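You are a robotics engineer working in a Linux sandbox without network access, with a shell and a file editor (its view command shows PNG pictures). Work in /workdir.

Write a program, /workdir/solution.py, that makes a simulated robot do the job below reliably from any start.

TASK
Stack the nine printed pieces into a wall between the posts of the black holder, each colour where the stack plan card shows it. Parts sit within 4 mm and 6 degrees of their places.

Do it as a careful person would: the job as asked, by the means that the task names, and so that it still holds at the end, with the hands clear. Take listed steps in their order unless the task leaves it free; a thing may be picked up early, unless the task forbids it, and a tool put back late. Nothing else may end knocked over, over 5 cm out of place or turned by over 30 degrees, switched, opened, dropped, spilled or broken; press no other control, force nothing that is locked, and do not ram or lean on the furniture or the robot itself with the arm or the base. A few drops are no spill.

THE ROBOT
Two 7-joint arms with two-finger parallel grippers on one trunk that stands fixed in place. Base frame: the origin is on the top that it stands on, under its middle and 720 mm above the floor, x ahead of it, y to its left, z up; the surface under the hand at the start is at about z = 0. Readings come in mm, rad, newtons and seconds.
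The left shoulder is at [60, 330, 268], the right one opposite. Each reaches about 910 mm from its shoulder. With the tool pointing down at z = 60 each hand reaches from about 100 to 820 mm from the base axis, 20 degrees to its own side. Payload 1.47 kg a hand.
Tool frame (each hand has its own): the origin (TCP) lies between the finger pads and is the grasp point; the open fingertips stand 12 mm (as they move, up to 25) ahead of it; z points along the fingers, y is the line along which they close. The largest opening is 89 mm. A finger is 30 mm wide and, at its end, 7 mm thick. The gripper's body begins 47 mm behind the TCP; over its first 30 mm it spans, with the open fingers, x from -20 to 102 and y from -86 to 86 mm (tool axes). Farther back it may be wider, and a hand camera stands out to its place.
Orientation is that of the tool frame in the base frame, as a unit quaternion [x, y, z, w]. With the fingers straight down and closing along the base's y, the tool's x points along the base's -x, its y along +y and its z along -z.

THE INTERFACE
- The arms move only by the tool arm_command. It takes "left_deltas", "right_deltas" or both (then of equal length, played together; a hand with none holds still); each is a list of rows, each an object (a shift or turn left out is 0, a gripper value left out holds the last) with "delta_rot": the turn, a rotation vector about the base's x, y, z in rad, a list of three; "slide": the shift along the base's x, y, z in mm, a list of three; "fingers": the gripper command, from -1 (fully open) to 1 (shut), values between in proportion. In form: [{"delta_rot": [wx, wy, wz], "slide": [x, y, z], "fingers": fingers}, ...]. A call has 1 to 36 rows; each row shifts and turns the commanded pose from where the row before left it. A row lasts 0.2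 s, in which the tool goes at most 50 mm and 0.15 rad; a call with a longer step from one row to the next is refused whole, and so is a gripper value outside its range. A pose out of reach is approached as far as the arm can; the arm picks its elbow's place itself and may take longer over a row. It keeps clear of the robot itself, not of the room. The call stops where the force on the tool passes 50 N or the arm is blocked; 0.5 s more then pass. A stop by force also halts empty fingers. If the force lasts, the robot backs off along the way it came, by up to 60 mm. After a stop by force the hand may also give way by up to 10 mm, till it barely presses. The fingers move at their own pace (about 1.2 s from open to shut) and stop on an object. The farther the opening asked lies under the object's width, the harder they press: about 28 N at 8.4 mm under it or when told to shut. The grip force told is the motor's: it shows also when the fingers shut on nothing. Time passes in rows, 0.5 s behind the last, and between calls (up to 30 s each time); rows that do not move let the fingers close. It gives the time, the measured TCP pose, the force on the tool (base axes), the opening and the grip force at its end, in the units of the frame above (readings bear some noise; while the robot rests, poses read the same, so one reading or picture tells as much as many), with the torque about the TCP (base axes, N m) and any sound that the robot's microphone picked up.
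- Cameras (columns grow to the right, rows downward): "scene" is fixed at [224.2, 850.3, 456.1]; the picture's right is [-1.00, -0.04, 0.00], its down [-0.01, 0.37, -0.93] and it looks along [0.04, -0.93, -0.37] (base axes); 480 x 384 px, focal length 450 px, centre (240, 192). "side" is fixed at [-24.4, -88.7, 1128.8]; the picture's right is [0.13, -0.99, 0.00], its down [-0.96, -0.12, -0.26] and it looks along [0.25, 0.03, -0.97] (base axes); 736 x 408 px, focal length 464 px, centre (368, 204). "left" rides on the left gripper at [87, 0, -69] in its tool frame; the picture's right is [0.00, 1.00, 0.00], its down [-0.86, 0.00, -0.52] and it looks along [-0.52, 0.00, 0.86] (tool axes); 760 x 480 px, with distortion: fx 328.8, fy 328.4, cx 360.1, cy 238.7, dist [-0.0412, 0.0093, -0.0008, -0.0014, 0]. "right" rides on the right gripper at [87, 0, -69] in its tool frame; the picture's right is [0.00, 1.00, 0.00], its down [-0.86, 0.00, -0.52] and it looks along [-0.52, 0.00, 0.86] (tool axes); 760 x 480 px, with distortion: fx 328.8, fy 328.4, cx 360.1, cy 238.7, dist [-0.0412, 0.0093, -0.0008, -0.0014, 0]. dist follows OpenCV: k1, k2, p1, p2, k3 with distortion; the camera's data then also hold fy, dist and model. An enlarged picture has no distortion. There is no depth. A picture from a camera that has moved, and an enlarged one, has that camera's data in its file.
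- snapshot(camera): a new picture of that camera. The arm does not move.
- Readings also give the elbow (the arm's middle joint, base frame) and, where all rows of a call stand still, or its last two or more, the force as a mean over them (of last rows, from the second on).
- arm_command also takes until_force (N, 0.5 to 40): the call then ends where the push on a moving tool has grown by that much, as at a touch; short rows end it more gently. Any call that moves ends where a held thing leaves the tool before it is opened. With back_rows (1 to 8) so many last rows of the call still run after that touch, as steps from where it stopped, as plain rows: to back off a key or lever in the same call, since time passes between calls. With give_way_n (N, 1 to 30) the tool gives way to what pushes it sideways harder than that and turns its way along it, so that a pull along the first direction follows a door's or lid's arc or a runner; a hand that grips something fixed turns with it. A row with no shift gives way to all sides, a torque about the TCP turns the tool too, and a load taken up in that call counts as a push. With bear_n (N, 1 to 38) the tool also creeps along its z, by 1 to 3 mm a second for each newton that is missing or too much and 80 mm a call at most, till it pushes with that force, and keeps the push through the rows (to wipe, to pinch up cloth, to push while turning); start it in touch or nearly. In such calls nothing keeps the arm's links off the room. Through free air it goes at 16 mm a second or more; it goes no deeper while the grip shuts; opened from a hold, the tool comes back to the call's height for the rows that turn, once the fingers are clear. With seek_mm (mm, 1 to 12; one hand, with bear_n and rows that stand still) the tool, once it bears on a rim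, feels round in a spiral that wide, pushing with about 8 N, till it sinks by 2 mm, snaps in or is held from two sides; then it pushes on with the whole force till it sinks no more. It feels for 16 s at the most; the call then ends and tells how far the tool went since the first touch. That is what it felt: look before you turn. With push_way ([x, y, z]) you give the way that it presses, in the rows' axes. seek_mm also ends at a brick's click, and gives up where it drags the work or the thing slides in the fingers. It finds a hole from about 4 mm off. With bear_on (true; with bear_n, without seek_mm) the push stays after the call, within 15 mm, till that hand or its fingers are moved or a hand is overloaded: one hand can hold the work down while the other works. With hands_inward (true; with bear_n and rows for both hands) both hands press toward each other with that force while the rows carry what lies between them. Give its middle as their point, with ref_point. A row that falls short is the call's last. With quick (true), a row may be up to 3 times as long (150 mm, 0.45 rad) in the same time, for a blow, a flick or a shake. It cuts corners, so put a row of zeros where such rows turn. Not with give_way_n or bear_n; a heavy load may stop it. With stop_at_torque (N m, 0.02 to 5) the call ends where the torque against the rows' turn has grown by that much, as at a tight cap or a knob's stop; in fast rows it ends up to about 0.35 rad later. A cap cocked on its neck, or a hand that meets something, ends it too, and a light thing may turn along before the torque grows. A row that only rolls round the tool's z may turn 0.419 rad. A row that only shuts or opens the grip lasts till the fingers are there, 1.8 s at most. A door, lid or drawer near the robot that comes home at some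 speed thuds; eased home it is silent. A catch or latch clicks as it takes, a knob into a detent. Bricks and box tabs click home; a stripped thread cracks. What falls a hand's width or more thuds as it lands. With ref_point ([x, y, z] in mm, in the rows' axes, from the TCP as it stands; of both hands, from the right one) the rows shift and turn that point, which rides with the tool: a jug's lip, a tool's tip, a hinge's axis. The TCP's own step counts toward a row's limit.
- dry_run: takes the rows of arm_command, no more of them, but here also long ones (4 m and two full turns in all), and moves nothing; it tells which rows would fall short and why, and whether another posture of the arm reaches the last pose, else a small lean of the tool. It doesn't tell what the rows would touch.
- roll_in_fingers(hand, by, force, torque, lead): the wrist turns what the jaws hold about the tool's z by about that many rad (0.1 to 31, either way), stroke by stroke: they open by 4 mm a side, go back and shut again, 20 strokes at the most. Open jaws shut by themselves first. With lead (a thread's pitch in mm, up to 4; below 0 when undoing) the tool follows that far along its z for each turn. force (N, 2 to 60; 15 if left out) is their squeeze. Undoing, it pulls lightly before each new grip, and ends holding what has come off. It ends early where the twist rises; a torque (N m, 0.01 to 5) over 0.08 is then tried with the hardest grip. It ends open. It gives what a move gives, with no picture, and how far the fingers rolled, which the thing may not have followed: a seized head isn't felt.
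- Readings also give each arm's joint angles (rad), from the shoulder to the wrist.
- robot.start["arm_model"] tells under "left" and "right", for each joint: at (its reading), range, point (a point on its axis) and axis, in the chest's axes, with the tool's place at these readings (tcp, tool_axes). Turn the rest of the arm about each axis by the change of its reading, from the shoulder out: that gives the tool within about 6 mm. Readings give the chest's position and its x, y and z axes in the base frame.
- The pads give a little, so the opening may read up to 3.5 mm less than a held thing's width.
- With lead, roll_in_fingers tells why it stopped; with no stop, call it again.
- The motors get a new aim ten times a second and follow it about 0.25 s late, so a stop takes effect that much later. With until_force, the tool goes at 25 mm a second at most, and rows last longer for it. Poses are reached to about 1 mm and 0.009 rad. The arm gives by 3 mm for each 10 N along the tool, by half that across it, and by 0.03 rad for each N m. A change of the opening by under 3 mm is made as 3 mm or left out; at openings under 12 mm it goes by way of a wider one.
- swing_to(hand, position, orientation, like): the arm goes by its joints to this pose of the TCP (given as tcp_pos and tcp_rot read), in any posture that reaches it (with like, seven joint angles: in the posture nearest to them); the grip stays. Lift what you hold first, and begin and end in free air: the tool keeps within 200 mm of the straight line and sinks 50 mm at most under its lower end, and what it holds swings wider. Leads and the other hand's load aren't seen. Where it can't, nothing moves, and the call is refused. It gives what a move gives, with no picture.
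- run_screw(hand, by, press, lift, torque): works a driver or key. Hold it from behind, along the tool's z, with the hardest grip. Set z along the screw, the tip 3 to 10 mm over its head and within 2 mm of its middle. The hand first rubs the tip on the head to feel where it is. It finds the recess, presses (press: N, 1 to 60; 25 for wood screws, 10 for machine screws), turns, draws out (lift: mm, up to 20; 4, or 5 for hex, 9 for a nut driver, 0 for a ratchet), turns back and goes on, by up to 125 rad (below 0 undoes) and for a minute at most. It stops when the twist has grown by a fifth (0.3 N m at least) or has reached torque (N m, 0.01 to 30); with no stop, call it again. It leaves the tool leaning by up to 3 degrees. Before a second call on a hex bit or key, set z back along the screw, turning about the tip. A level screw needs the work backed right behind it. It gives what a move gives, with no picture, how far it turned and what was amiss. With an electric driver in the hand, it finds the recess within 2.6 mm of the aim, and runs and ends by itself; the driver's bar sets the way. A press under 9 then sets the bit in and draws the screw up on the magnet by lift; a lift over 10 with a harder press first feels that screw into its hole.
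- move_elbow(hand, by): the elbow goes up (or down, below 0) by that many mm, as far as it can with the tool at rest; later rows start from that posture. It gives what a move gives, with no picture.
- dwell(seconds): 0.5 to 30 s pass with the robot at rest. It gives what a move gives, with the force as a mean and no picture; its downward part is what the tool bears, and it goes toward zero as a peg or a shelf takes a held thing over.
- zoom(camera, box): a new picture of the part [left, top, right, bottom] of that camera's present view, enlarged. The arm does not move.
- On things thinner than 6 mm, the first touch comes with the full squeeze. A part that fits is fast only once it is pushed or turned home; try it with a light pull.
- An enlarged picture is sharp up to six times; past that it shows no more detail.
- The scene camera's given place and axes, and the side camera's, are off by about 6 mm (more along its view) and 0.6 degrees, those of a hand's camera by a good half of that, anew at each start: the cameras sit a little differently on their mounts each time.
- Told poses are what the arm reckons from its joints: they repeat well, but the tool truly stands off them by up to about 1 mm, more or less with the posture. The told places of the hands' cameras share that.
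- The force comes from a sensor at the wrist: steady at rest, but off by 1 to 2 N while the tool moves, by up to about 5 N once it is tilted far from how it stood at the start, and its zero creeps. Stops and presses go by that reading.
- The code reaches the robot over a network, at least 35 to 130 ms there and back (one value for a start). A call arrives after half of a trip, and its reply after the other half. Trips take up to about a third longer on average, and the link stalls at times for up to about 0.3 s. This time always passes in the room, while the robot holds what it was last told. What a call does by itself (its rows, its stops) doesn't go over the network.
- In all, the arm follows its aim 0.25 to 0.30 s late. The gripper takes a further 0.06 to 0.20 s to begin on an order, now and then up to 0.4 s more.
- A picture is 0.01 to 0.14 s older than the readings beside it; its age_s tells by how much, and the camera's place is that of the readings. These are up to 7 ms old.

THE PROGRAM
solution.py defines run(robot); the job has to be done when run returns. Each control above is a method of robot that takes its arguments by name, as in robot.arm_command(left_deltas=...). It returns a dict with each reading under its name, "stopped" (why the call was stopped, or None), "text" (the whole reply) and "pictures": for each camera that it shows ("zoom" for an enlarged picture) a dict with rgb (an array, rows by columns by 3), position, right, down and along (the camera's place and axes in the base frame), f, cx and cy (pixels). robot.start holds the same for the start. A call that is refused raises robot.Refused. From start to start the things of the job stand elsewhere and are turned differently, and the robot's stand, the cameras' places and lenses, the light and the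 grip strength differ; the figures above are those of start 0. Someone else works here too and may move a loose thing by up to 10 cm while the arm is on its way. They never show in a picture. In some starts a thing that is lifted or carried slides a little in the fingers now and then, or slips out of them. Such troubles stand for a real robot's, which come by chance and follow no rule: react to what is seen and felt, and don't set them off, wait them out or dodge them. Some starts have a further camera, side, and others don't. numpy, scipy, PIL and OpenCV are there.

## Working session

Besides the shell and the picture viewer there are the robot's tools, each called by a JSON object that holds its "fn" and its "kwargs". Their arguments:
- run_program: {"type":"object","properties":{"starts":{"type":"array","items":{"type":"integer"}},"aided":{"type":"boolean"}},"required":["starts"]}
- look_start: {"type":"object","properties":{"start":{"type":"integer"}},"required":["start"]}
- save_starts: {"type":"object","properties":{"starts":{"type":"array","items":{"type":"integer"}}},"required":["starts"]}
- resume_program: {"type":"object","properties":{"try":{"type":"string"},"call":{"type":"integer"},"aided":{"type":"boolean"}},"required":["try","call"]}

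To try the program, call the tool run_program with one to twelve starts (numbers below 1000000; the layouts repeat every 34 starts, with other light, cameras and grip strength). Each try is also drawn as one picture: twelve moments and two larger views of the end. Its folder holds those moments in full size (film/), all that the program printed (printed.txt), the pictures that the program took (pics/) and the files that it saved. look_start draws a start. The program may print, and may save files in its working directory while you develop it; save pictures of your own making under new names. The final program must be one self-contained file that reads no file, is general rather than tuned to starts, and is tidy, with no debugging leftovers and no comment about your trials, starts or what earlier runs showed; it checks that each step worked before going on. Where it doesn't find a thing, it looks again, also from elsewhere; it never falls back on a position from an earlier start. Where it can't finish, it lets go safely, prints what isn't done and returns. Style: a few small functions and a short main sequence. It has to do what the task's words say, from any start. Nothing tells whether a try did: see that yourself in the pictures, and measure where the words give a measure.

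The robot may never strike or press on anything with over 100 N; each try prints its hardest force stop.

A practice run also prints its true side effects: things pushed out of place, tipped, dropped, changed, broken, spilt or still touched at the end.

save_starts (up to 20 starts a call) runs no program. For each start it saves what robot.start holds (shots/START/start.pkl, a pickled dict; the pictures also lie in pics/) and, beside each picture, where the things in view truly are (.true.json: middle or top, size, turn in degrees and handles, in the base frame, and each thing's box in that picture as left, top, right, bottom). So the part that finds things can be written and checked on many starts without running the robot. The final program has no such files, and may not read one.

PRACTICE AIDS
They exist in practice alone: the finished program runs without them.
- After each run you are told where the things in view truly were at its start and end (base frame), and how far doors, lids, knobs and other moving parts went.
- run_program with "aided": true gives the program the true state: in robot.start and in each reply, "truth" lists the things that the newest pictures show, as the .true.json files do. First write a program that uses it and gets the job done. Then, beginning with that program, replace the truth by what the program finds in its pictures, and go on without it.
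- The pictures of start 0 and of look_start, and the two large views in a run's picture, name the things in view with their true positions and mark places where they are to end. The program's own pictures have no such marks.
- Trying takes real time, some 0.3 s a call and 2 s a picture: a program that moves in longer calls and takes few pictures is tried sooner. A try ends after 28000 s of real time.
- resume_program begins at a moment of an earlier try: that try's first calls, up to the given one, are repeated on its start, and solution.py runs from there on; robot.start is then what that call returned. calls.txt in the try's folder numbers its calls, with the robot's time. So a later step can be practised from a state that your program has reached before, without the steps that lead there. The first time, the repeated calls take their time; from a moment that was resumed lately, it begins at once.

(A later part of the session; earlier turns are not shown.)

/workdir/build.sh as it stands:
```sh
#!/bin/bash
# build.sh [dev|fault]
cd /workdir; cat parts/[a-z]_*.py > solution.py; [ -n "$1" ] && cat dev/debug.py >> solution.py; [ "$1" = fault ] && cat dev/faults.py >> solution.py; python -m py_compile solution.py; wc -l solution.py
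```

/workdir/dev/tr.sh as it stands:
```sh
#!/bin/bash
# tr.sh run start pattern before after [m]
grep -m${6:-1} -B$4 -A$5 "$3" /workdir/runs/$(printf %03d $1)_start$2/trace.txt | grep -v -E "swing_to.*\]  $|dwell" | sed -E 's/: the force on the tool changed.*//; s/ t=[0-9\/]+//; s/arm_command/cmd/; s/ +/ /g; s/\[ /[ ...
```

{"fn": "run_program", "kwargs": {"starts": [10201,10202,10203,10205,10207,10208,10209,10212,10216,10221,10223,10227], "aided": true}}

```text
start 10201: the program ran to its end; ended at 1802 s after 939 calls; force stops 0; side effects: none; picture: runs/017_start10201/film.png
truly, at the start (base frame, mm): teal straight piece middle [432.0, 141.0, 14.0], turned -87.0 degrees; purple t-shaped piece middle [142.0, -420.0, 14.0], turned -18.0 degrees; orange l-shaped piece middle [337.0, 193.0, 14.0], turned -26.0 degrees; pink l-shaped piece middle [393.0, -450.0, 14.0], turned -150.0 degrees; red zigzag piece middle [139.0, -208.0, 14.0], turned 126.0 degrees; green zigzag piece middle [375.0, 314.0, 14.0], turned -28.0 degrees; blue t-shaped piece middle [173.0, 313.0, 14.0], turned 153.0 degrees; white l-shaped piece middle [341.0, -275.0, 14.0], turned 132.0 degrees; yellow square piece middle [122.0, 154.0, 14.0], turned -90.0 degrees; stack plan card middle [567.0, -106.0, 133.0], turned -91.0 degrees; tape roll middle [656.0, 410.0, 542.0], turned -90.0 degrees
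truly, at the end (base frame, mm): teal straight piece middle [282.0, -8.0, 22.0], turned -90.0 degrees; purple t-shaped piece middle [282.0, 48.0, 50.0], turned -90.0 degrees; orange l-shaped piece middle [282.0, -107.0, 36.0], turned -90.0 degrees; pink l-shaped piece middle [282.0, -134.0, 36.0], turned -90.0 degrees; red zigzag piece middle [282.0, -50.0, 63.0], turned 90.0 degrees; green zigzag piece middle [282.0, -8.0, 77.0], turned -90.0 degrees; blue t-shaped piece middle [282.0, 34.0, 91.0], turned 90.0 degrees; white l-shaped piece middle [282.0, -78.0, 91.0], turned -90.0 degrees; yellow square piece middle [282.0, -148.0, 91.0], turned 90.0 degrees
Trying again: a piece slipped out of the fingers
Trying again: the teal piece cannot be set down as planned
Trying again: the teal piece is not where it was expected
Trying again: the orange piece is not where it was expected
Trying again: a piece slipped out of the fingers
The wall is built as the card shows it.
real 2595 s, cpu 299 s, 213 pictures

start 10202: the program ran to its end; ended at 1286 s after 694 calls; force stops 0; side effects: none; picture: runs/017_start10202/film.png
truly, at the start (base frame, mm): teal straight piece middle [398.0, 103.0, 14.0], turned -84.0 degrees; purple t-shaped piece middle [209.0, -393.0, 14.0], turned 30.0 degrees; orange l-shaped piece middle [315.0, 190.0, 14.0], turned 66.0 degrees; pink l-shaped piece middle [382.0, -403.0, 14.0], turned -70.0 degrees; red zigzag piece middle [154.0, -260.0, 14.0], turned -102.0 degrees; green zigzag piece middle [300.0, 350.0, 14.0], turned 6.0 degrees; blue t-shaped piece middle [203.0, 257.0, 14.0], turned 73.0 degrees; white l-shaped piece middle [329.0, -272.0, 14.0], turned 76.0 degrees; yellow square piece middle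 [145.0, 83.0, 14.0], turned -106.0 degrees; stack plan card middle [566.0, -43.0, 133.0], turned -93.0 degrees
truly, at the end (base frame, mm): teal straight piece middle [282.0, -8.0, 22.0], turned -89.0 degrees; purple t-shaped piece middle [282.0, 48.0, 50.0], turned -90.0 degrees; orange l-shaped piece middle [282.0, -106.0, 36.0], turned -90.0 degrees; pink l-shaped piece middle [283.0, -134.0, 36.0], turned -91.0 degrees; red zigzag piece middle [282.0, -50.0, 63.0], turned 90.0 degrees; green zigzag piece middle [282.0, -7.0, 77.0], turned -90.0 degrees; blue t-shaped piece middle [283.0, 35.0, 91.0], turned -90.0 degrees; white l-shaped piece middle [283.0, -77.0, 91.0], turned -90.0 degrees; yellow square piece middle [283.0, -147.0, 91.0], turned -92.0 degrees
Trying again: the teal piece is not where it was expected
Trying again: a piece slipped out of the fingers
Trying again: a piece slipped out of the fingers
Trying again: a piece slipped out of the fingers
The wall is built as the card shows it.
real 1926 s, cpu 210 s, 155 pictures

start 10203: the program ran to its end; ended at 1072 s after 645 calls; force stops 0; side effects: none; picture: runs/017_start10203/film.png
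truly, at the start (base frame, mm): teal straight piece middle [621.0, 220.0, 14.0], turned -125.0 degrees; purple t-shaped piece middle [160.0, 24.0, 14.0], turned 16.0 degrees; orange l-shaped piece middle [577.0, 303.0, 14.0], turned 48.0 degrees; pink l-shaped piece middle [231.0, -122.0, 14.0], turned 105.0 degrees; red zigzag piece middle [178.0, 160.0, 14.0], turned -118.0 degrees; green zigzag piece middle [683.0, 478.0, 14.0], turned -14.0 degrees; blue t-shaped piece middle [519.0, 547.0, 14.0], turned -70.0 degrees; white l-shaped piece middle [324.0, 1.0, 14.0], turned 99.0 degrees; yellow square piece middle [499.0, 361.0, 14.0], turned -114.0 degrees; stack plan card middle [584.0, -13.0, 133.0], turned -136.0 degrees
truly, at the end (base frame, mm): teal straight piece middle [406.0, 219.0, 22.0], turned -135.0 degrees; purple t-shaped piece middle [446.0, 259.0, 50.0], turned -135.0 degrees; orange l-shaped piece middle [337.0, 150.0, 36.0], turned -135.0 degrees; pink l-shaped piece middle [316.0, 130.0, 36.0], turned -135.0 degrees; red zigzag piece middle [376.0, 190.0, 63.0], turned 45.0 degrees; green zigzag piece middle [406.0, 219.0, 77.0], turned 45.0 degrees; blue t-shaped piece middle [436.0, 249.0, 91.0], turned -135.0 degrees; white l-shaped piece middle [357.0, 170.0, 91.0], turned -135.0 degrees; yellow square piece middle [308.0, 120.0, 91.0], turned -135.0 degrees
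Trying again: the purple piece did not go into its place
Trying again: a piece slipped out of the fingers
The wall is built as the card shows it.
real 1732 s, cpu 205 s, 162 pictures

start 10205: the program ran to its end; ended at 1107 s after 617 calls; force stops 0; side effects: none; picture: runs/017_start10205/film.png
truly, at the start (base frame, mm): teal straight piece middle [464.0, 134.0, 14.0], turned -78.0 degrees; purple t-shaped piece middle [291.0, -457.0, 14.0], turned 32.0 degrees; orange l-shaped piece middle [380.0, 214.0, 14.0], turned 89.0 degrees; pink l-shaped piece middle [488.0, -381.0, 14.0], turned -71.0 degrees; red zigzag piece middle [325.0, -303.0, 14.0], turned -106.0 degrees; green zigzag piece middle [376.0, 341.0, 14.0], turned -12.0 degrees; blue t-shaped piece middle [281.0, 366.0, 14.0], turned 98.0 degrees; white l-shaped piece middle [451.0, -237.0, 14.0], turned 78.0 degrees; yellow square piece middle [171.0, 153.0, 14.0], turned -98.0 degrees; stack plan card middle [614.0, -33.0, 133.0], turned -90.0 degrees
truly, at the end (base frame, mm): teal straight piece middle [332.0, -8.0, 22.0], turned -90.0 degrees; purple t-shaped piece middle [331.0, 49.0, 50.0], turned -90.0 degrees; orange l-shaped piece middle [331.0, -107.0, 36.0], turned -90.0 degrees; pink l-shaped piece middle [332.0, -134.0, 36.0], turned -90.0 degrees; red zigzag piece middle [332.0, -49.0, 63.0], turned 90.0 degrees; green zigzag piece middle [332.0, -7.0, 77.0], turned -90.0 degrees; blue t-shaped piece middle [331.0, 35.0, 91.0], turned -90.0 degrees; white l-shaped piece middle [332.0, -76.0, 91.0], turned -90.0 degrees; yellow square piece middle [331.0, -147.0, 91.0], turned -90.0 degrees
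Trying again: a piece slipped out of the fingers
Trying again: a piece slipped out of the fingers
Trying again: the green piece did not go into its place
Trying again: a piece slipped out of the fingers
The wall is built as the card shows it.
real 1752 s, cpu 200 s, 150 pictures

start 10207: the program ran to its end; ended at 1036 s after 550 calls; force stops 0; side effects: none; picture: runs/017_start10207/film.png
truly, at the start (base frame, mm): teal straight piece middle [319.0, 43.0, 14.0], turned 122.0 degrees; purple t-shaped piece middle [481.0, -544.0, 14.0], turned 59.0 degrees; orange l-shaped piece middle [235.0, -6.0, 14.0], turned -148.0 degrees; pink l-shaped piece middle [776.0, -354.0, 14.0], turned -150.0 degrees; red zigzag piece middle [333.0, -437.0, 14.0], turned -8.0 degrees; green zigzag piece middle [183.0, 96.0, 14.0], turned 152.0 degrees; blue t-shaped piece middle [116.0, -98.0, 14.0], turned 50.0 degrees; white l-shaped piece middle [606.0, -301.0, 14.0], turned -7.0 degrees; yellow square piece middle [180.0, -171.0, 14.0], turned -45.0 degrees; stack plan card middle [584.0, -10.0, 133.0], turned -47.0 degrees
truly, at the end (base frame, mm): teal straight piece middle [346.0, -159.0, 22.0], turned -45.0 degrees; purple t-shaped piece middle [306.0, -120.0, 50.0], turned -45.0 degrees; orange l-shaped piece middle [417.0, -230.0, 36.0], turned -45.0 degrees; pink l-shaped piece middle [436.0, -249.0, 36.0], turned -45.0 degrees; red zigzag piece middle [376.0, -189.0, 63.0], turned -45.0 degrees; green zigzag piece middle [347.0, -159.0, 77.0], turned 135.0 degrees; blue t-shaped piece middle [317.0, -130.0, 91.0], turned -45.0 degrees; white l-shaped piece middle [396.0, -208.0, 91.0], turned -45.0 degrees; yellow square piece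 middle [445.0, -259.0, 91.0], turned 134.0 degrees
Trying again: a piece slipped out of the fingers
Trying again: the orange piece is not where it was expected
Trying again: a piece slipped out of the fingers
Trying again: the blue piece is not where it was expected
The wall is built as the card shows it.
real 1656 s, cpu 192 s, 131 pictures

start 10208: the program ran to its end; ended at 1321 s after 736 calls; force stops 0; side effects: none; picture: runs/017_start10208/film.png
truly, at the start (base frame, mm): teal straight piece middle [474.0, 508.0, 14.0], turned -81.0 degrees; purple t-shaped piece middle [132.0, -121.0, 14.0], turned -87.0 degrees; orange l-shaped piece middle [395.0, 536.0, 14.0], turned 92.0 degrees; pink l-shaped piece middle [443.0, -90.0, 14.0], turned 68.0 degrees; red zigzag piece middle [158.0, 119.0, 14.0], turned -116.0 degrees; green zigzag piece middle [344.0, 672.0, 14.0], turned 31.0 degrees; blue t-shaped piece middle [156.0, 629.0, 14.0], turned 77.0 degrees; white l-shaped piece middle [388.0, 85.0, 14.0], turned -159.0 degrees; yellow square piece middle [220.0, 471.0, 14.0], turned 37.0 degrees; filament reel middle [706.0, 30.0, 654.0], turned -90.0 degrees; filament reel middle [706.0, -200.0, 654.0], turned -90.0 degrees; stack plan card middle [617.0, 275.0, 133.0], turned -88.0 degrees
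truly, at the end (base frame, mm): teal straight piece middle [332.0, 341.0, 22.0], turned 90.0 degrees; purple t-shaped piece middle [332.0, 398.0, 50.0], turned -89.0 degrees; orange l-shaped piece middle [332.0, 243.0, 36.0], turned -90.0 degrees; pink l-shaped piece middle [332.0, 215.0, 36.0], turned -90.0 degrees; red zigzag piece middle [332.0, 300.0, 63.0], turned -89.0 degrees; green zigzag piece middle [332.0, 342.0, 77.0], turned 91.0 degrees; blue t-shaped piece middle [332.0, 384.0, 91.0], turned -90.0 degrees; white l-shaped piece middle [332.0, 272.0, 91.0], turned -89.0 degrees; yellow square piece middle [333.0, 201.0, 91.0], turned -90.0 degrees
Trying again: a piece slipped out of the fingers
Trying again: the pink piece did not go into its place
Trying again: the red piece lies askew in the fingers
Trying again: the red piece is not where it was expected
Trying again: a piece slipped out of the fingers
The wall is built as the card shows it.
real 2077 s, cpu 253 s, 181 pictures

start 10209: the program ran to its end; ended at 1151 s after 664 calls; force stops 0; side effects: none; picture: runs/017_start10209/film.png
truly, at the start (base frame, mm): teal straight piece middle [646.0, 246.0, 14.0], turned -127.0 degrees; purple t-shaped piece middle [75.0, 118.0, 14.0], turned -126.0 degrees; orange l-shaped piece middle [576.0, 332.0, 14.0], turned 59.0 degrees; pink l-shaped piece middle [122.0, -136.0, 14.0], turned -148.0 degrees; red zigzag piece middle [213.0, 215.0, 14.0], turned -127.0 degrees; green zigzag piece middle [649.0, 497.0, 14.0], turned -85.0 degrees; blue t-shaped piece middle [529.0, 535.0, 14.0], turned 19.0 degrees; white l-shaped piece middle [275.0, -39.0, 14.0], turned 70.0 degrees; yellow square piece middle [364.0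, 437.0, 14.0], turned -146.0 degrees; stack plan card middle [584.0, -16.0, 133.0], turned -136.0 degrees
truly, at the end (base frame, mm): teal straight piece middle [407.0, 219.0, 22.0], turned -135.0 degrees; purple t-shaped piece middle [446.0, 260.0, 50.0], turned -134.0 degrees; orange l-shaped piece middle [337.0, 150.0, 36.0], turned -135.0 degrees; pink l-shaped piece middle [317.0, 130.0, 36.0], turned -135.0 degrees; red zigzag piece middle [376.0, 190.0, 63.0], turned -135.0 degrees; green zigzag piece middle [406.0, 219.0, 77.0], turned 45.0 degrees; blue t-shaped piece middle [435.0, 248.0, 91.0], turned -135.0 degrees; white l-shaped piece middle [357.0, 169.0, 91.0], turned -135.0 degrees; yellow square piece middle [307.0, 121.0, 91.0], turned 45.0 degrees
Trying again: the wall has changed
Trying again: the orange piece lies askew in the fingers
Trying again: a piece slipped out of the fingers
The wall is built as the card shows it.
real 1774 s, cpu 204 s, 149 pictures

start 10212: the program ran to its end; ended at 1194 s after 657 calls; force stops 0; side effects: none; picture: runs/017_start10212/film.png
truly, at the start (base frame, mm): teal straight piece middle [453.0, 130.0, 14.0], turned -89.0 degrees; purple t-shaped piece middle [241.0, -341.0, 14.0], turned 11.0 degrees; orange l-shaped piece middle [378.0, 181.0, 14.0], turned 105.0 degrees; pink l-shaped piece middle [461.0, -436.0, 14.0], turned -42.0 degrees; red zigzag piece middle [208.0, -165.0, 14.0], turned 143.0 degrees; green zigzag piece middle [410.0, 350.0, 14.0], turned 3.0 degrees; blue t-shaped piece middle [182.0, 287.0, 14.0], turned -28.0 degrees; white l-shaped piece middle [435.0, -272.0, 14.0], turned -12.0 degrees; yellow square piece middle [162.0, 149.0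, 14.0], turned -60.0 degrees; stack plan card middle [616.0, -115.0, 133.0], turned -89.0 degrees; tape roll middle [706.0, 410.0, 542.0], turned -90.0 degrees
truly, at the end (base frame, mm): teal straight piece middle [332.0, -8.0, 22.0], turned 90.0 degrees; purple t-shaped piece middle [333.0, 48.0, 50.0], turned -90.0 degrees; orange l-shaped piece middle [332.0, -106.0, 36.0], turned -90.0 degrees; pink l-shaped piece middle [333.0, -134.0, 36.0], turned -90.0 degrees; red zigzag piece middle [332.0, -50.0, 63.0], turned 90.0 degrees; green zigzag piece middle [332.0, -8.0, 77.0], turned -90.0 degrees; blue t-shaped piece middle [332.0, 33.0, 91.0], turned -90.0 degrees; white l-shaped piece middle [332.0, -78.0, 91.0], turned -90.0 degrees; yellow square piece middle [332.0, -148.0, 91.0], turned 91.0 degrees
Trying again: a piece slipped out of the fingers
Trying again: a piece slipped out of the fingers
Trying again: the green piece is not where it was expected
Trying again: a piece slipped out of the fingers
The wall is built as the card shows it.
real 1872 s, cpu 209 s, 148 pictures

start 10216: the program ran to its end; ended at 1237 s after 681 calls; force stops 0; side effects: none; picture: runs/017_start10216/film.png
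truly, at the start (base frame, mm): teal straight piece middle [385.0, 70.0, 14.0], turned -72.0 degrees; purple t-shaped piece middle [206.0, -433.0, 14.0], turned 172.0 degrees; orange l-shaped piece middle [312.0, 191.0, 14.0], turned -172.0 degrees; pink l-shaped piece middle [321.0, -498.0, 14.0], turned 72.0 degrees; red zigzag piece middle [96.0, -168.0, 14.0], turned -12.0 degrees; green zigzag piece middle [211.0, 346.0, 14.0], turned 13.0 degrees; blue t-shaped piece middle [209.0, 194.0, 14.0], turned 78.0 degrees; white l-shaped piece middle [318.0, -280.0, 14.0], turned -178.0 degrees; yellow square piece middle [135.0, 82.0, 14.0], turned -63.0 degrees; stack plan card middle [575.0, -24.0, 133.0], turned -90.0 degrees
truly, at the end (base frame, mm): teal straight piece middle [282.0, -8.0, 22.0], turned 90.0 degrees; purple t-shaped piece middle [283.0, 48.0, 50.0], turned -90.0 degrees; orange l-shaped piece middle [283.0, -107.0, 36.0], turned -90.0 degrees; pink l-shaped piece middle [283.0, -134.0, 36.0], turned -90.0 degrees; red zigzag piece middle [282.0, -50.0, 63.0], turned 90.0 degrees; green zigzag piece middle [282.0, -7.0, 77.0], turned 90.0 degrees; blue t-shaped piece middle [282.0, 34.0, 91.0], turned 90.0 degrees; white l-shaped piece middle [282.0, -77.0, 91.0], turned -90.0 degrees; yellow square piece middle [282.0, -147.0, 91.0], turned -91.0 degrees
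Trying again: a piece slipped out of the fingers
Trying again: a piece slipped out of the fingers
Trying again: a piece slipped out of the fingers
Trying again: the red piece has slid too far in the fingers
The wall is built as the card shows it.
real 1872 s, cpu 207 s, 156 pictures

start 10221: the program ran to its end; ended at 1511 s after 717 calls; force stops 0; side effects: none; picture: runs/017_start10221/film.png
truly, at the start (base frame, mm): teal straight piece middle [392.0, 54.0, 14.0], turned -60.0 degrees; purple t-shaped piece middle [199.0, -432.0, 14.0], turned -21.0 degrees; orange l-shaped piece middle [310.0, 176.0, 14.0], turned 70.0 degrees; pink l-shaped piece middle [382.0, -420.0, 14.0], turned 127.0 degrees; red zigzag piece middle [186.0, -227.0, 14.0], turned -54.0 degrees; green zigzag piece middle [347.0, 312.0, 14.0], turned -27.0 degrees; blue t-shaped piece middle [222.0, 342.0, 14.0], turned 113.0 degrees; white l-shaped piece middle [339.0, -284.0, 14.0], turned -148.0 degrees; yellow square piece middle [185.0, 218.0, 14.0], turned -112.0 degrees; stack plan card middle [561.0, -81.0, 133.0], turned -88.0 degrees
truly, at the end (base frame, mm): teal straight piece middle [281.0, -7.0, 22.0], turned -90.0 degrees; purple t-shaped piece middle [282.0, 48.0, 50.0], turned -90.0 degrees; orange l-shaped piece middle [282.0, -106.0, 36.0], turned -90.0 degrees; pink l-shaped piece middle [282.0, -134.0, 36.0], turned -90.0 degrees; red zigzag piece middle [282.0, -50.0, 63.0], turned 90.0 degrees; green zigzag piece middle [282.0, -8.0, 77.0], turned -90.0 degrees; blue t-shaped piece middle [282.0, 34.0, 91.0], turned 90.0 degrees; white l-shaped piece middle [282.0, -78.0, 91.0], turned -90.0 degrees; yellow square piece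 middle [282.0, -148.0, 91.0], turned 90.0 degrees
Trying again: a piece slipped out of the fingers
Trying again: a piece slipped out of the fingers
Trying again: a piece slipped out of the fingers
Trying again: the white piece is not where it was expected
The wall is built as the card shows it.
real 2258 s, cpu 382 s, 159 pictures

start 10223: the program ran to its end; ended at 1633 s after 963 calls; force stops 0; side effects: none; picture: runs/017_start10223/film.png
truly, at the start (base frame, mm): teal straight piece middle [454.0, 317.0, 14.0], turned 88.0 degrees; purple t-shaped piece middle [206.0, -170.0, 14.0], turned -24.0 degrees; orange l-shaped piece middle [360.0, 432.0, 14.0], turned 62.0 degrees; pink l-shaped piece middle [414.0, -196.0, 14.0], turned -84.0 degrees; red zigzag piece middle [169.0, 42.0, 14.0], turned -64.0 degrees; green zigzag piece middle [453.0, 512.0, 14.0], turned -8.0 degrees; blue t-shaped piece middle [247.0, 546.0, 14.0], turned 62.0 degrees; white l-shaped piece middle [451.0, 36.0, 14.0], turned 104.0 degrees; yellow square piece middle [197.0, 372.0, 14.0], turned -90.0 degrees; stack plan card middle [627.0, 178.0, 133.0], turned -90.0 degrees
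truly, at the end (base frame, mm): teal straight piece middle [333.0, 242.0, 22.0], turned 90.0 degrees; purple t-shaped piece middle [332.0, 298.0, 50.0], turned -90.0 degrees; orange l-shaped piece middle [332.0, 144.0, 36.0], turned -90.0 degrees; pink l-shaped piece middle [332.0, 116.0, 36.0], turned -90.0 degrees; red zigzag piece middle [332.0, 200.0, 63.0], turned 90.0 degrees; green zigzag piece middle [332.0, 242.0, 77.0], turned -90.0 degrees; blue t-shaped piece middle [332.0, 284.0, 91.0], turned 90.0 degrees; white l-shaped piece middle [332.0, 173.0, 91.0], turned -90.0 degrees; yellow square piece middle [333.0, 102.0, 91.0], turned 90.0 degrees
Trying again: the purple piece did not go into its place
Trying again: the purple piece lies askew in the fingers
Trying again: a piece slipped out of the fingers
Trying again: the pink piece did not go into its place
Trying again: the green piece did not go into its place
Trying again: the blue piece is not where it was expected
The wall is built as the card shows it.
real 2629 s, cpu 319 s, 255 pictures

start 10227: the program ran to its end; ended at 1193 s after 647 calls; force stops 0; side effects: none; picture: runs/017_start10227/film.png
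truly, at the start (base frame, mm): teal straight piece middle [471.0, 105.0, 14.0], turned -92.0 degrees; purple t-shaped piece middle [327.0, -473.0, 14.0], turned -29.0 degrees; orange l-shaped piece middle [396.0, 159.0, 14.0], turned 77.0 degrees; pink l-shaped piece middle [425.0, -408.0, 14.0], turned -93.0 degrees; red zigzag piece middle [199.0, -251.0, 14.0], turned -82.0 degrees; green zigzag piece middle [503.0, 254.0, 14.0], turned -3.0 degrees; blue t-shaped piece middle [193.0, 312.0, 14.0], turned -83.0 degrees; white l-shaped piece middle [459.0, -254.0, 14.0], turned 92.0 degrees; yellow square piece middle [288.0, 207.0, 14.0], turned -91.0 degrees; stack plan card middle [617.0, -77.0, 133.0], turned -93.0 degrees
truly, at the end (base frame, mm): teal straight piece middle [332.0, -8.0, 22.0], turned 90.0 degrees; purple t-shaped piece middle [332.0, 48.0, 50.0], turned -89.0 degrees; orange l-shaped piece middle [332.0, -106.0, 36.0], turned -90.0 degrees; pink l-shaped piece middle [332.0, -134.0, 36.0], turned -90.0 degrees; red zigzag piece middle [332.0, -50.0, 63.0], turned -90.0 degrees; green zigzag piece middle [332.0, -8.0, 77.0], turned -90.0 degrees; blue t-shaped piece middle [332.0, 34.0, 91.0], turned 90.0 degrees; white l-shaped piece middle [333.0, -77.0, 91.0], turned -90.0 degrees; yellow square piece middle [332.0, -148.0, 91.0], turned -89.0 degrees
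Trying again: a piece slipped out of the fingers
Trying again: the purple piece lies askew in the fingers
Trying again: a piece slipped out of the fingers
Trying again: the white piece is not where it was expected
The wall is built as the card shows it.
real 1833 s, cpu 226 s, 150 pictures
```

```bash
cd /workdir && ./build.sh >/dev/null; cd runs; for d in 017_*; do echo "== $d: $(grep -E 'FAULT|PRINT Try' $d/trace.txt | sed -E 's/\[.*//; s/PRINT Trying again: /-> /; s/a piece slipped out of the fingers/out/; s/ piece//; s/the //g; s/is not where it was expected/not there/; s/FAULT/|/' | tr '\n' ' ')"; done; cd ../dev; ./tr.sh 17 10209 "wall has changed" 14 0;  for s in 10208 10209 10223 10227; do ./tr.sh 17 $s "askew" 8 0; done
```

```text
== 017_start10201: | wall teal  -> out -> teal cannot be set down as planned -> teal not there | tight teal | moved orange  -> orange not there | wide | wall blue  -> out 
== 017_start10202: | moved teal  -> teal not there | wide | wall red  -> out | travel green  -> out | wall blue  -> out 
== 017_start10203: | tight teal -> purple did not go into its place | wide | topple red  -> out | tight green | blocked yellow 
== 017_start10205: | wall teal  -> out | wall orange  -> out | tight red -> green did not go into its place | wall blue  -> out 
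== 017_start10207: | wall teal  -> out | moved orange  -> orange not there | topple red  -> out | moved blue  -> blue not there 
== 017_start10208: | topple purple  -> out | tight orange -> pink did not go into its place | wall red  -> red lies askew in fingers -> red not there | wall blue  -> out 
== 017_start10209: | blocked teal -> wall has changed | wall orange  -> orange lies askew in fingers | wide | topple yellow  -> out 
== 017_start10212: | topple teal  -> out | travel purple  -> out | blocked pink | moved green  -> green not there | wall white  -> out 
== 017_start10216: | topple teal  -> out | topple orange  -> out | wall pink  -> out | tight red -> red has slid too far in fingers | tight green 
== 017_start10221: | topple teal  -> out | travel purple  -> out | wall pink  -> out | wide | moved white  -> white not there 
== 017_start10223: | tight teal -> purple did not go into its place | wall purple  -> purple lies askew in fingers -> out | tight orange -> pink did not go into its place | tight red -> green did not go into its place | topple blue  -> blue not there 
== 017_start10227: | topple teal  -> out | wall purple  -> purple lies askew in fingers | travel pink  -> out | wide | moved white  -> white not there 
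 slide [-0.08 0.18 -14.45] err [-0.12 0.02 0.35 0.23 -0.29 0.11]
 #98 left cmd w=27.2 F=[-0.2 -0.2 0.6] stopped in row 2 (left hand) slide [0.12 -0.02 -1.35] err [0.08 0.12 0.85 -0.24 0.26 0.11]
 #99 left cmd w=27.2 F=[-0.3 -0.2 1.4] stopped in row 4 (left hand) slide [-0.08 -0.12 -5.85] err [0.78 0.12 5.45 -0.2 0.15 0.22]
 LOWERED True [0.16 0.45 1.22 0.03 -0.25 0.22]
 #100 left cmd w=43.6 F=[0. 0.1 0.4] 
 #101 left cmd w=43.2 F=[0.2 0.3 0. ] 
 slide [1.97 0.22 69.99] err [-0.27 -0.32 -0.19 0.04 -0.11 -0. ]
 #103 pic 21 snapshot set_in_wall/set_in_wall/measure_wall
 #104 pic 22 zoom set_in_wall/set_in_wall/measure_wall
 wall tea? 0.29/224
 wall tea! 0.49/221
PRINT Trying again: the wall has changed
 #419 left cmd w=27.2 F=[0.2 -0.6 -0.2] stopped in row 2 (left hand) slide [0.27 0.01 -39.16] err [-0.37 -0.01 39.16 -0.28 -0. -0.18]
 #421 pic 105 snapshot set_in_wall/set_in_wall/lower_into_slot/measure_wall
 #422 pic 106 zoom set_in_wall/set_in_wall/lower_into_slot/measure_wall
 wall tea 0.69/125 pur 0.95/164 ora 0.85/76 pin 0.97/131
 SLIP False [0. 0. 0. 0. 0. 0.] -0.34 127
PRINT Trying again: the red piece lies askew in the fingers
 #235 left cmd w=27.6 F=[0.1 -0.2 0.4] stopped in row 2 (left hand) slide [0.27 0.29 -38.16] err [-0.57 -0.69 37.96 -0.75 0.09 0.46]
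 #237 pic 53 snapshot set_in_wall/set_in_wall/lower_into_slot/measure_wall
 #238 pic 54 zoom set_in_wall/set_in_wall/lower_into_slot/measure_wall
 wall tea 0.95/111 pur 0.97/102
 SLIP False [0. 0. 0. 0. 0. 0.] -0.69 187
PRINT Trying again: the orange piece lies askew in the fingers
 LOWERED False [0.66 -0.02 30.57 0.24 1.19 -0.01]
 #260 left cmd w=27.3 F=[0.2 0. -0.8]  slide [-0.1 0.1 9.43] err [0.5 -0.1 -0.63 -0. 0. -0.08]
 #262 pic 74 snapshot set_in_wall/set_in_wall/measure_wall
 #263 pic 75 zoom set_in_wall/set_in_wall/measure_wall
 wall tea 0.91/121
 SLIP False [0. 0. 0. 0. 0. 0.] 0.66 108
PRINT Trying again: the purple piece lies askew in the fingers
 LOWERED False [3.21 0.12 27.2 -0.24 2.66 -0.84]
 #176 left cmd w=27.2 F=[-0.1 0. -0.3]  slide [0. 0. 12.8] err [-0.5 0.3 -0.3 -0.08 -0.08 0. ]
 #178 pic 41 snapshot set_in_wall/set_in_wall/measure_wall
 #179 pic 42 zoom set_in_wall/set_in_wall/measure_wall
 wall tea 0.92/128
 SLIP False [0. 0. 0. 0. 0. 0.] 0.58 95
PRINT Trying again: the purple piece lies askew in the fingers
```

```bash
cd /workdir && cp solution.py /tmp/before.py && awk 'length>120{print FILENAME":"FNR": "$0}' parts/*.py; tail -3 parts/e_job.py | cat -A | cut -c1-80; for f in parts/*.py; do tail -c1 $f | xxd -p; done; grep -n -B3 -A1 "^# -----" solution.py | cut -c1-80 | head -70
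```

```text
parts/c_vision.py:5: BOX_EDGES = np.array([np.roll(np.diag([*signs, 1]), axis, 1) for signs in product((-1, 1), repeat=2) for axis in range(3)])
parts/c_vision.py:17: # How well pictures bear out a thing's edges (up to 1), how many edge points they show, and whether they prove every part.
parts/c_vision.py:102:     points = solids[which, :3, 3] + (((edge[:, 0] + edge[:, 1] + spots * edge[:, 2]) * core[which])[:, None] @ axes)[:, 0]
parts/c_vision.py:138:     own = cv2.remap(view.labels, where, None, cv2.INTER_NEAREST, borderMode=cv2.BORDER_REPLICATE) == LABELS.index(thing.colour)
parts/c_vision.py:145:     peaks = (strength == maximum_filter1d(strength, 7)) & (contrast > 1) & (abs(spans) < np.maximum(reach, 2.5 * pixel)[:, None])
parts/c_vision.py:149:     return points, normals, np.where(peaks.any(1), offsets, np.nan), np.where(kinds[:, 0] == OUTLINE, 0.15, 0.4) + 0.5 * pixel
parts/c_vision.py:157:         own.extend((inner == thing.colour) | (inner == "wood") & (thing.colour == "white"))     # white takes on its tint
parts/c_vision.py:254:     body = np.r_[grid((-146, -90, -40, 40, 90, 146), (-34, -24, 24, 34), [PLATE]), grid((-132, 132), (-14, 14), (40, 75, 110))]
parts/c_vision.py:307:     poses = frame(random.choice(spots[counts >= max(2, counts.max() - 1)], 1500), Rotation.random(1500, random).as_matrix())
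parts/d_arm.py:159:             stopped = self.call("swing_to", hand=self.name, like=posture.tolist(), position=(tools[-1, :3, 3] - self.offset).tolist(),
parts/e_job.py:42:         return View({**picture, "position": picture["position"] + arm.offset}, np.median(arm.woods, 0), blockers, arm.mount)
parts/e_job.py:53:         return any(is_near(twin, self.holder.pose @ piece.slot, distance, degrees) for twin in piece.pose @ symmetries(piece.shape))
parts/e_job.py:99:         """Fits the cameras, the pieces in the holder and an arm's load to the views, and notes which pieces are seated."""
parts/e_job.py:164:     carried = join(fingers(arm.opening, arm.opening), placed(arm.hold, grown(arm.load.shape, 3)) if arm.load else join())
parts/e_job.py:211:     toward = unit(scene.random.choice(sides, count) + scene.random.normal(size=(count, 3)) * scene.random.random((count, 1)))
parts/e_job.py:214:     cameras = frame(targets.mean(0) + distance[:, None] * toward, np.stack([right, np.cross(right, toward), -toward], 2))
parts/e_job.py:217:     costs = 25 * (1 - (toward @ sides.T).max(1)) + 12 * hidden + distance / 100 + strain + 0.5 * abs(postures - arm.posture).max(1)
parts/e_job.py:227:     options = [(*viewpoint(scene, arm, target[None], [side], scene.obstacles(arm, other_at_home=True)), arm) for arm in arms]
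parts/e_job.py:312:     return [frame(scene.holder.pose[:3, :3] @ step) for step in ((0, 0, rise), (aside, 0, rise), (aside, -60, rise + 10))]
parts/e_job.py:432:                          or [(plan_stacking, piece), (plan_clearing, piece), *[(plan_clearing, other) for other in near]]):
parts/f_main.py:119:     views = [look_at(scene, middle, scene.arms, scene.holder.pose[:3, :3] @ side) for side in ((0, -1, 0.7), (0, 0.5, 1))]
parts/f_main.py:195:     arm.load, arm.hold = piece, nudged(squared, difference(squared, inverse(arm.pose) @ piece.pose) * (1, 0, 1, 0, 1, 0))
parts/f_main.py:208:             fit = best_fit(views, piece, arm.pose @ shift(x, 0, z) @ turn("y", angle) @ arm.hold, freedom(arm.pose, spreads), others)
    if cost == np.inf:$
        raise Trouble("there is no place to put it down")$
    return target$
29-    """A step could not be begun; nothing has moved."""
30-
31-
32:# ---------------------------------------------------------------- poses and 
33-# A pose is a 4 x 4 matrix. A solid is a box with rounded edges, kept as a 5 
--
153-    return least
154-
155-
156:# ---------------------------------------------------------------- the thing
157-
--
221-    return found
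222-
223-
224:# ---------------------------------------------------------------- seeing
225-
--
538-    return poses
539-
540-
541:# ---------------------------------------------------------------- the arms
542-
--
707-            self.call("arm_command", **{self.name + "_deltas": [{"fingers": 
708-
709-
710:# ---------------------------------------------------------------- what is k
711-
--
821-                self.accept(piece, fit)
822-
823-
824:# ---------------------------------------------------------------- travellin
825-
--
943-    return scene.snapshot(arm)
944-
945-
946:# ---------------------------------------------------------------- planning 
947-
--
1161-    return target
1162-
1163-
1164:# ---------------------------------------------------------------- looking 
1165-
--
1298-    scene.area = Delaunay(np.vstack([feet, *[arm.shoulder[:2] for arm in sc
1299-
1300-
1301:# ---------------------------------------------------------------- handling
1302-
--
1491-    set_on_table(scene, arm, plan_put_down(scene, arm))
1492-
1493-
1494:# ---------------------------------------------------------------- the job
1495-bash: xxd: command not found
bash: xxd: command not found
bash: xxd: command not found
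bash: xxd: command not found
bash: xxd: command not found
bash: xxd: command not found
```

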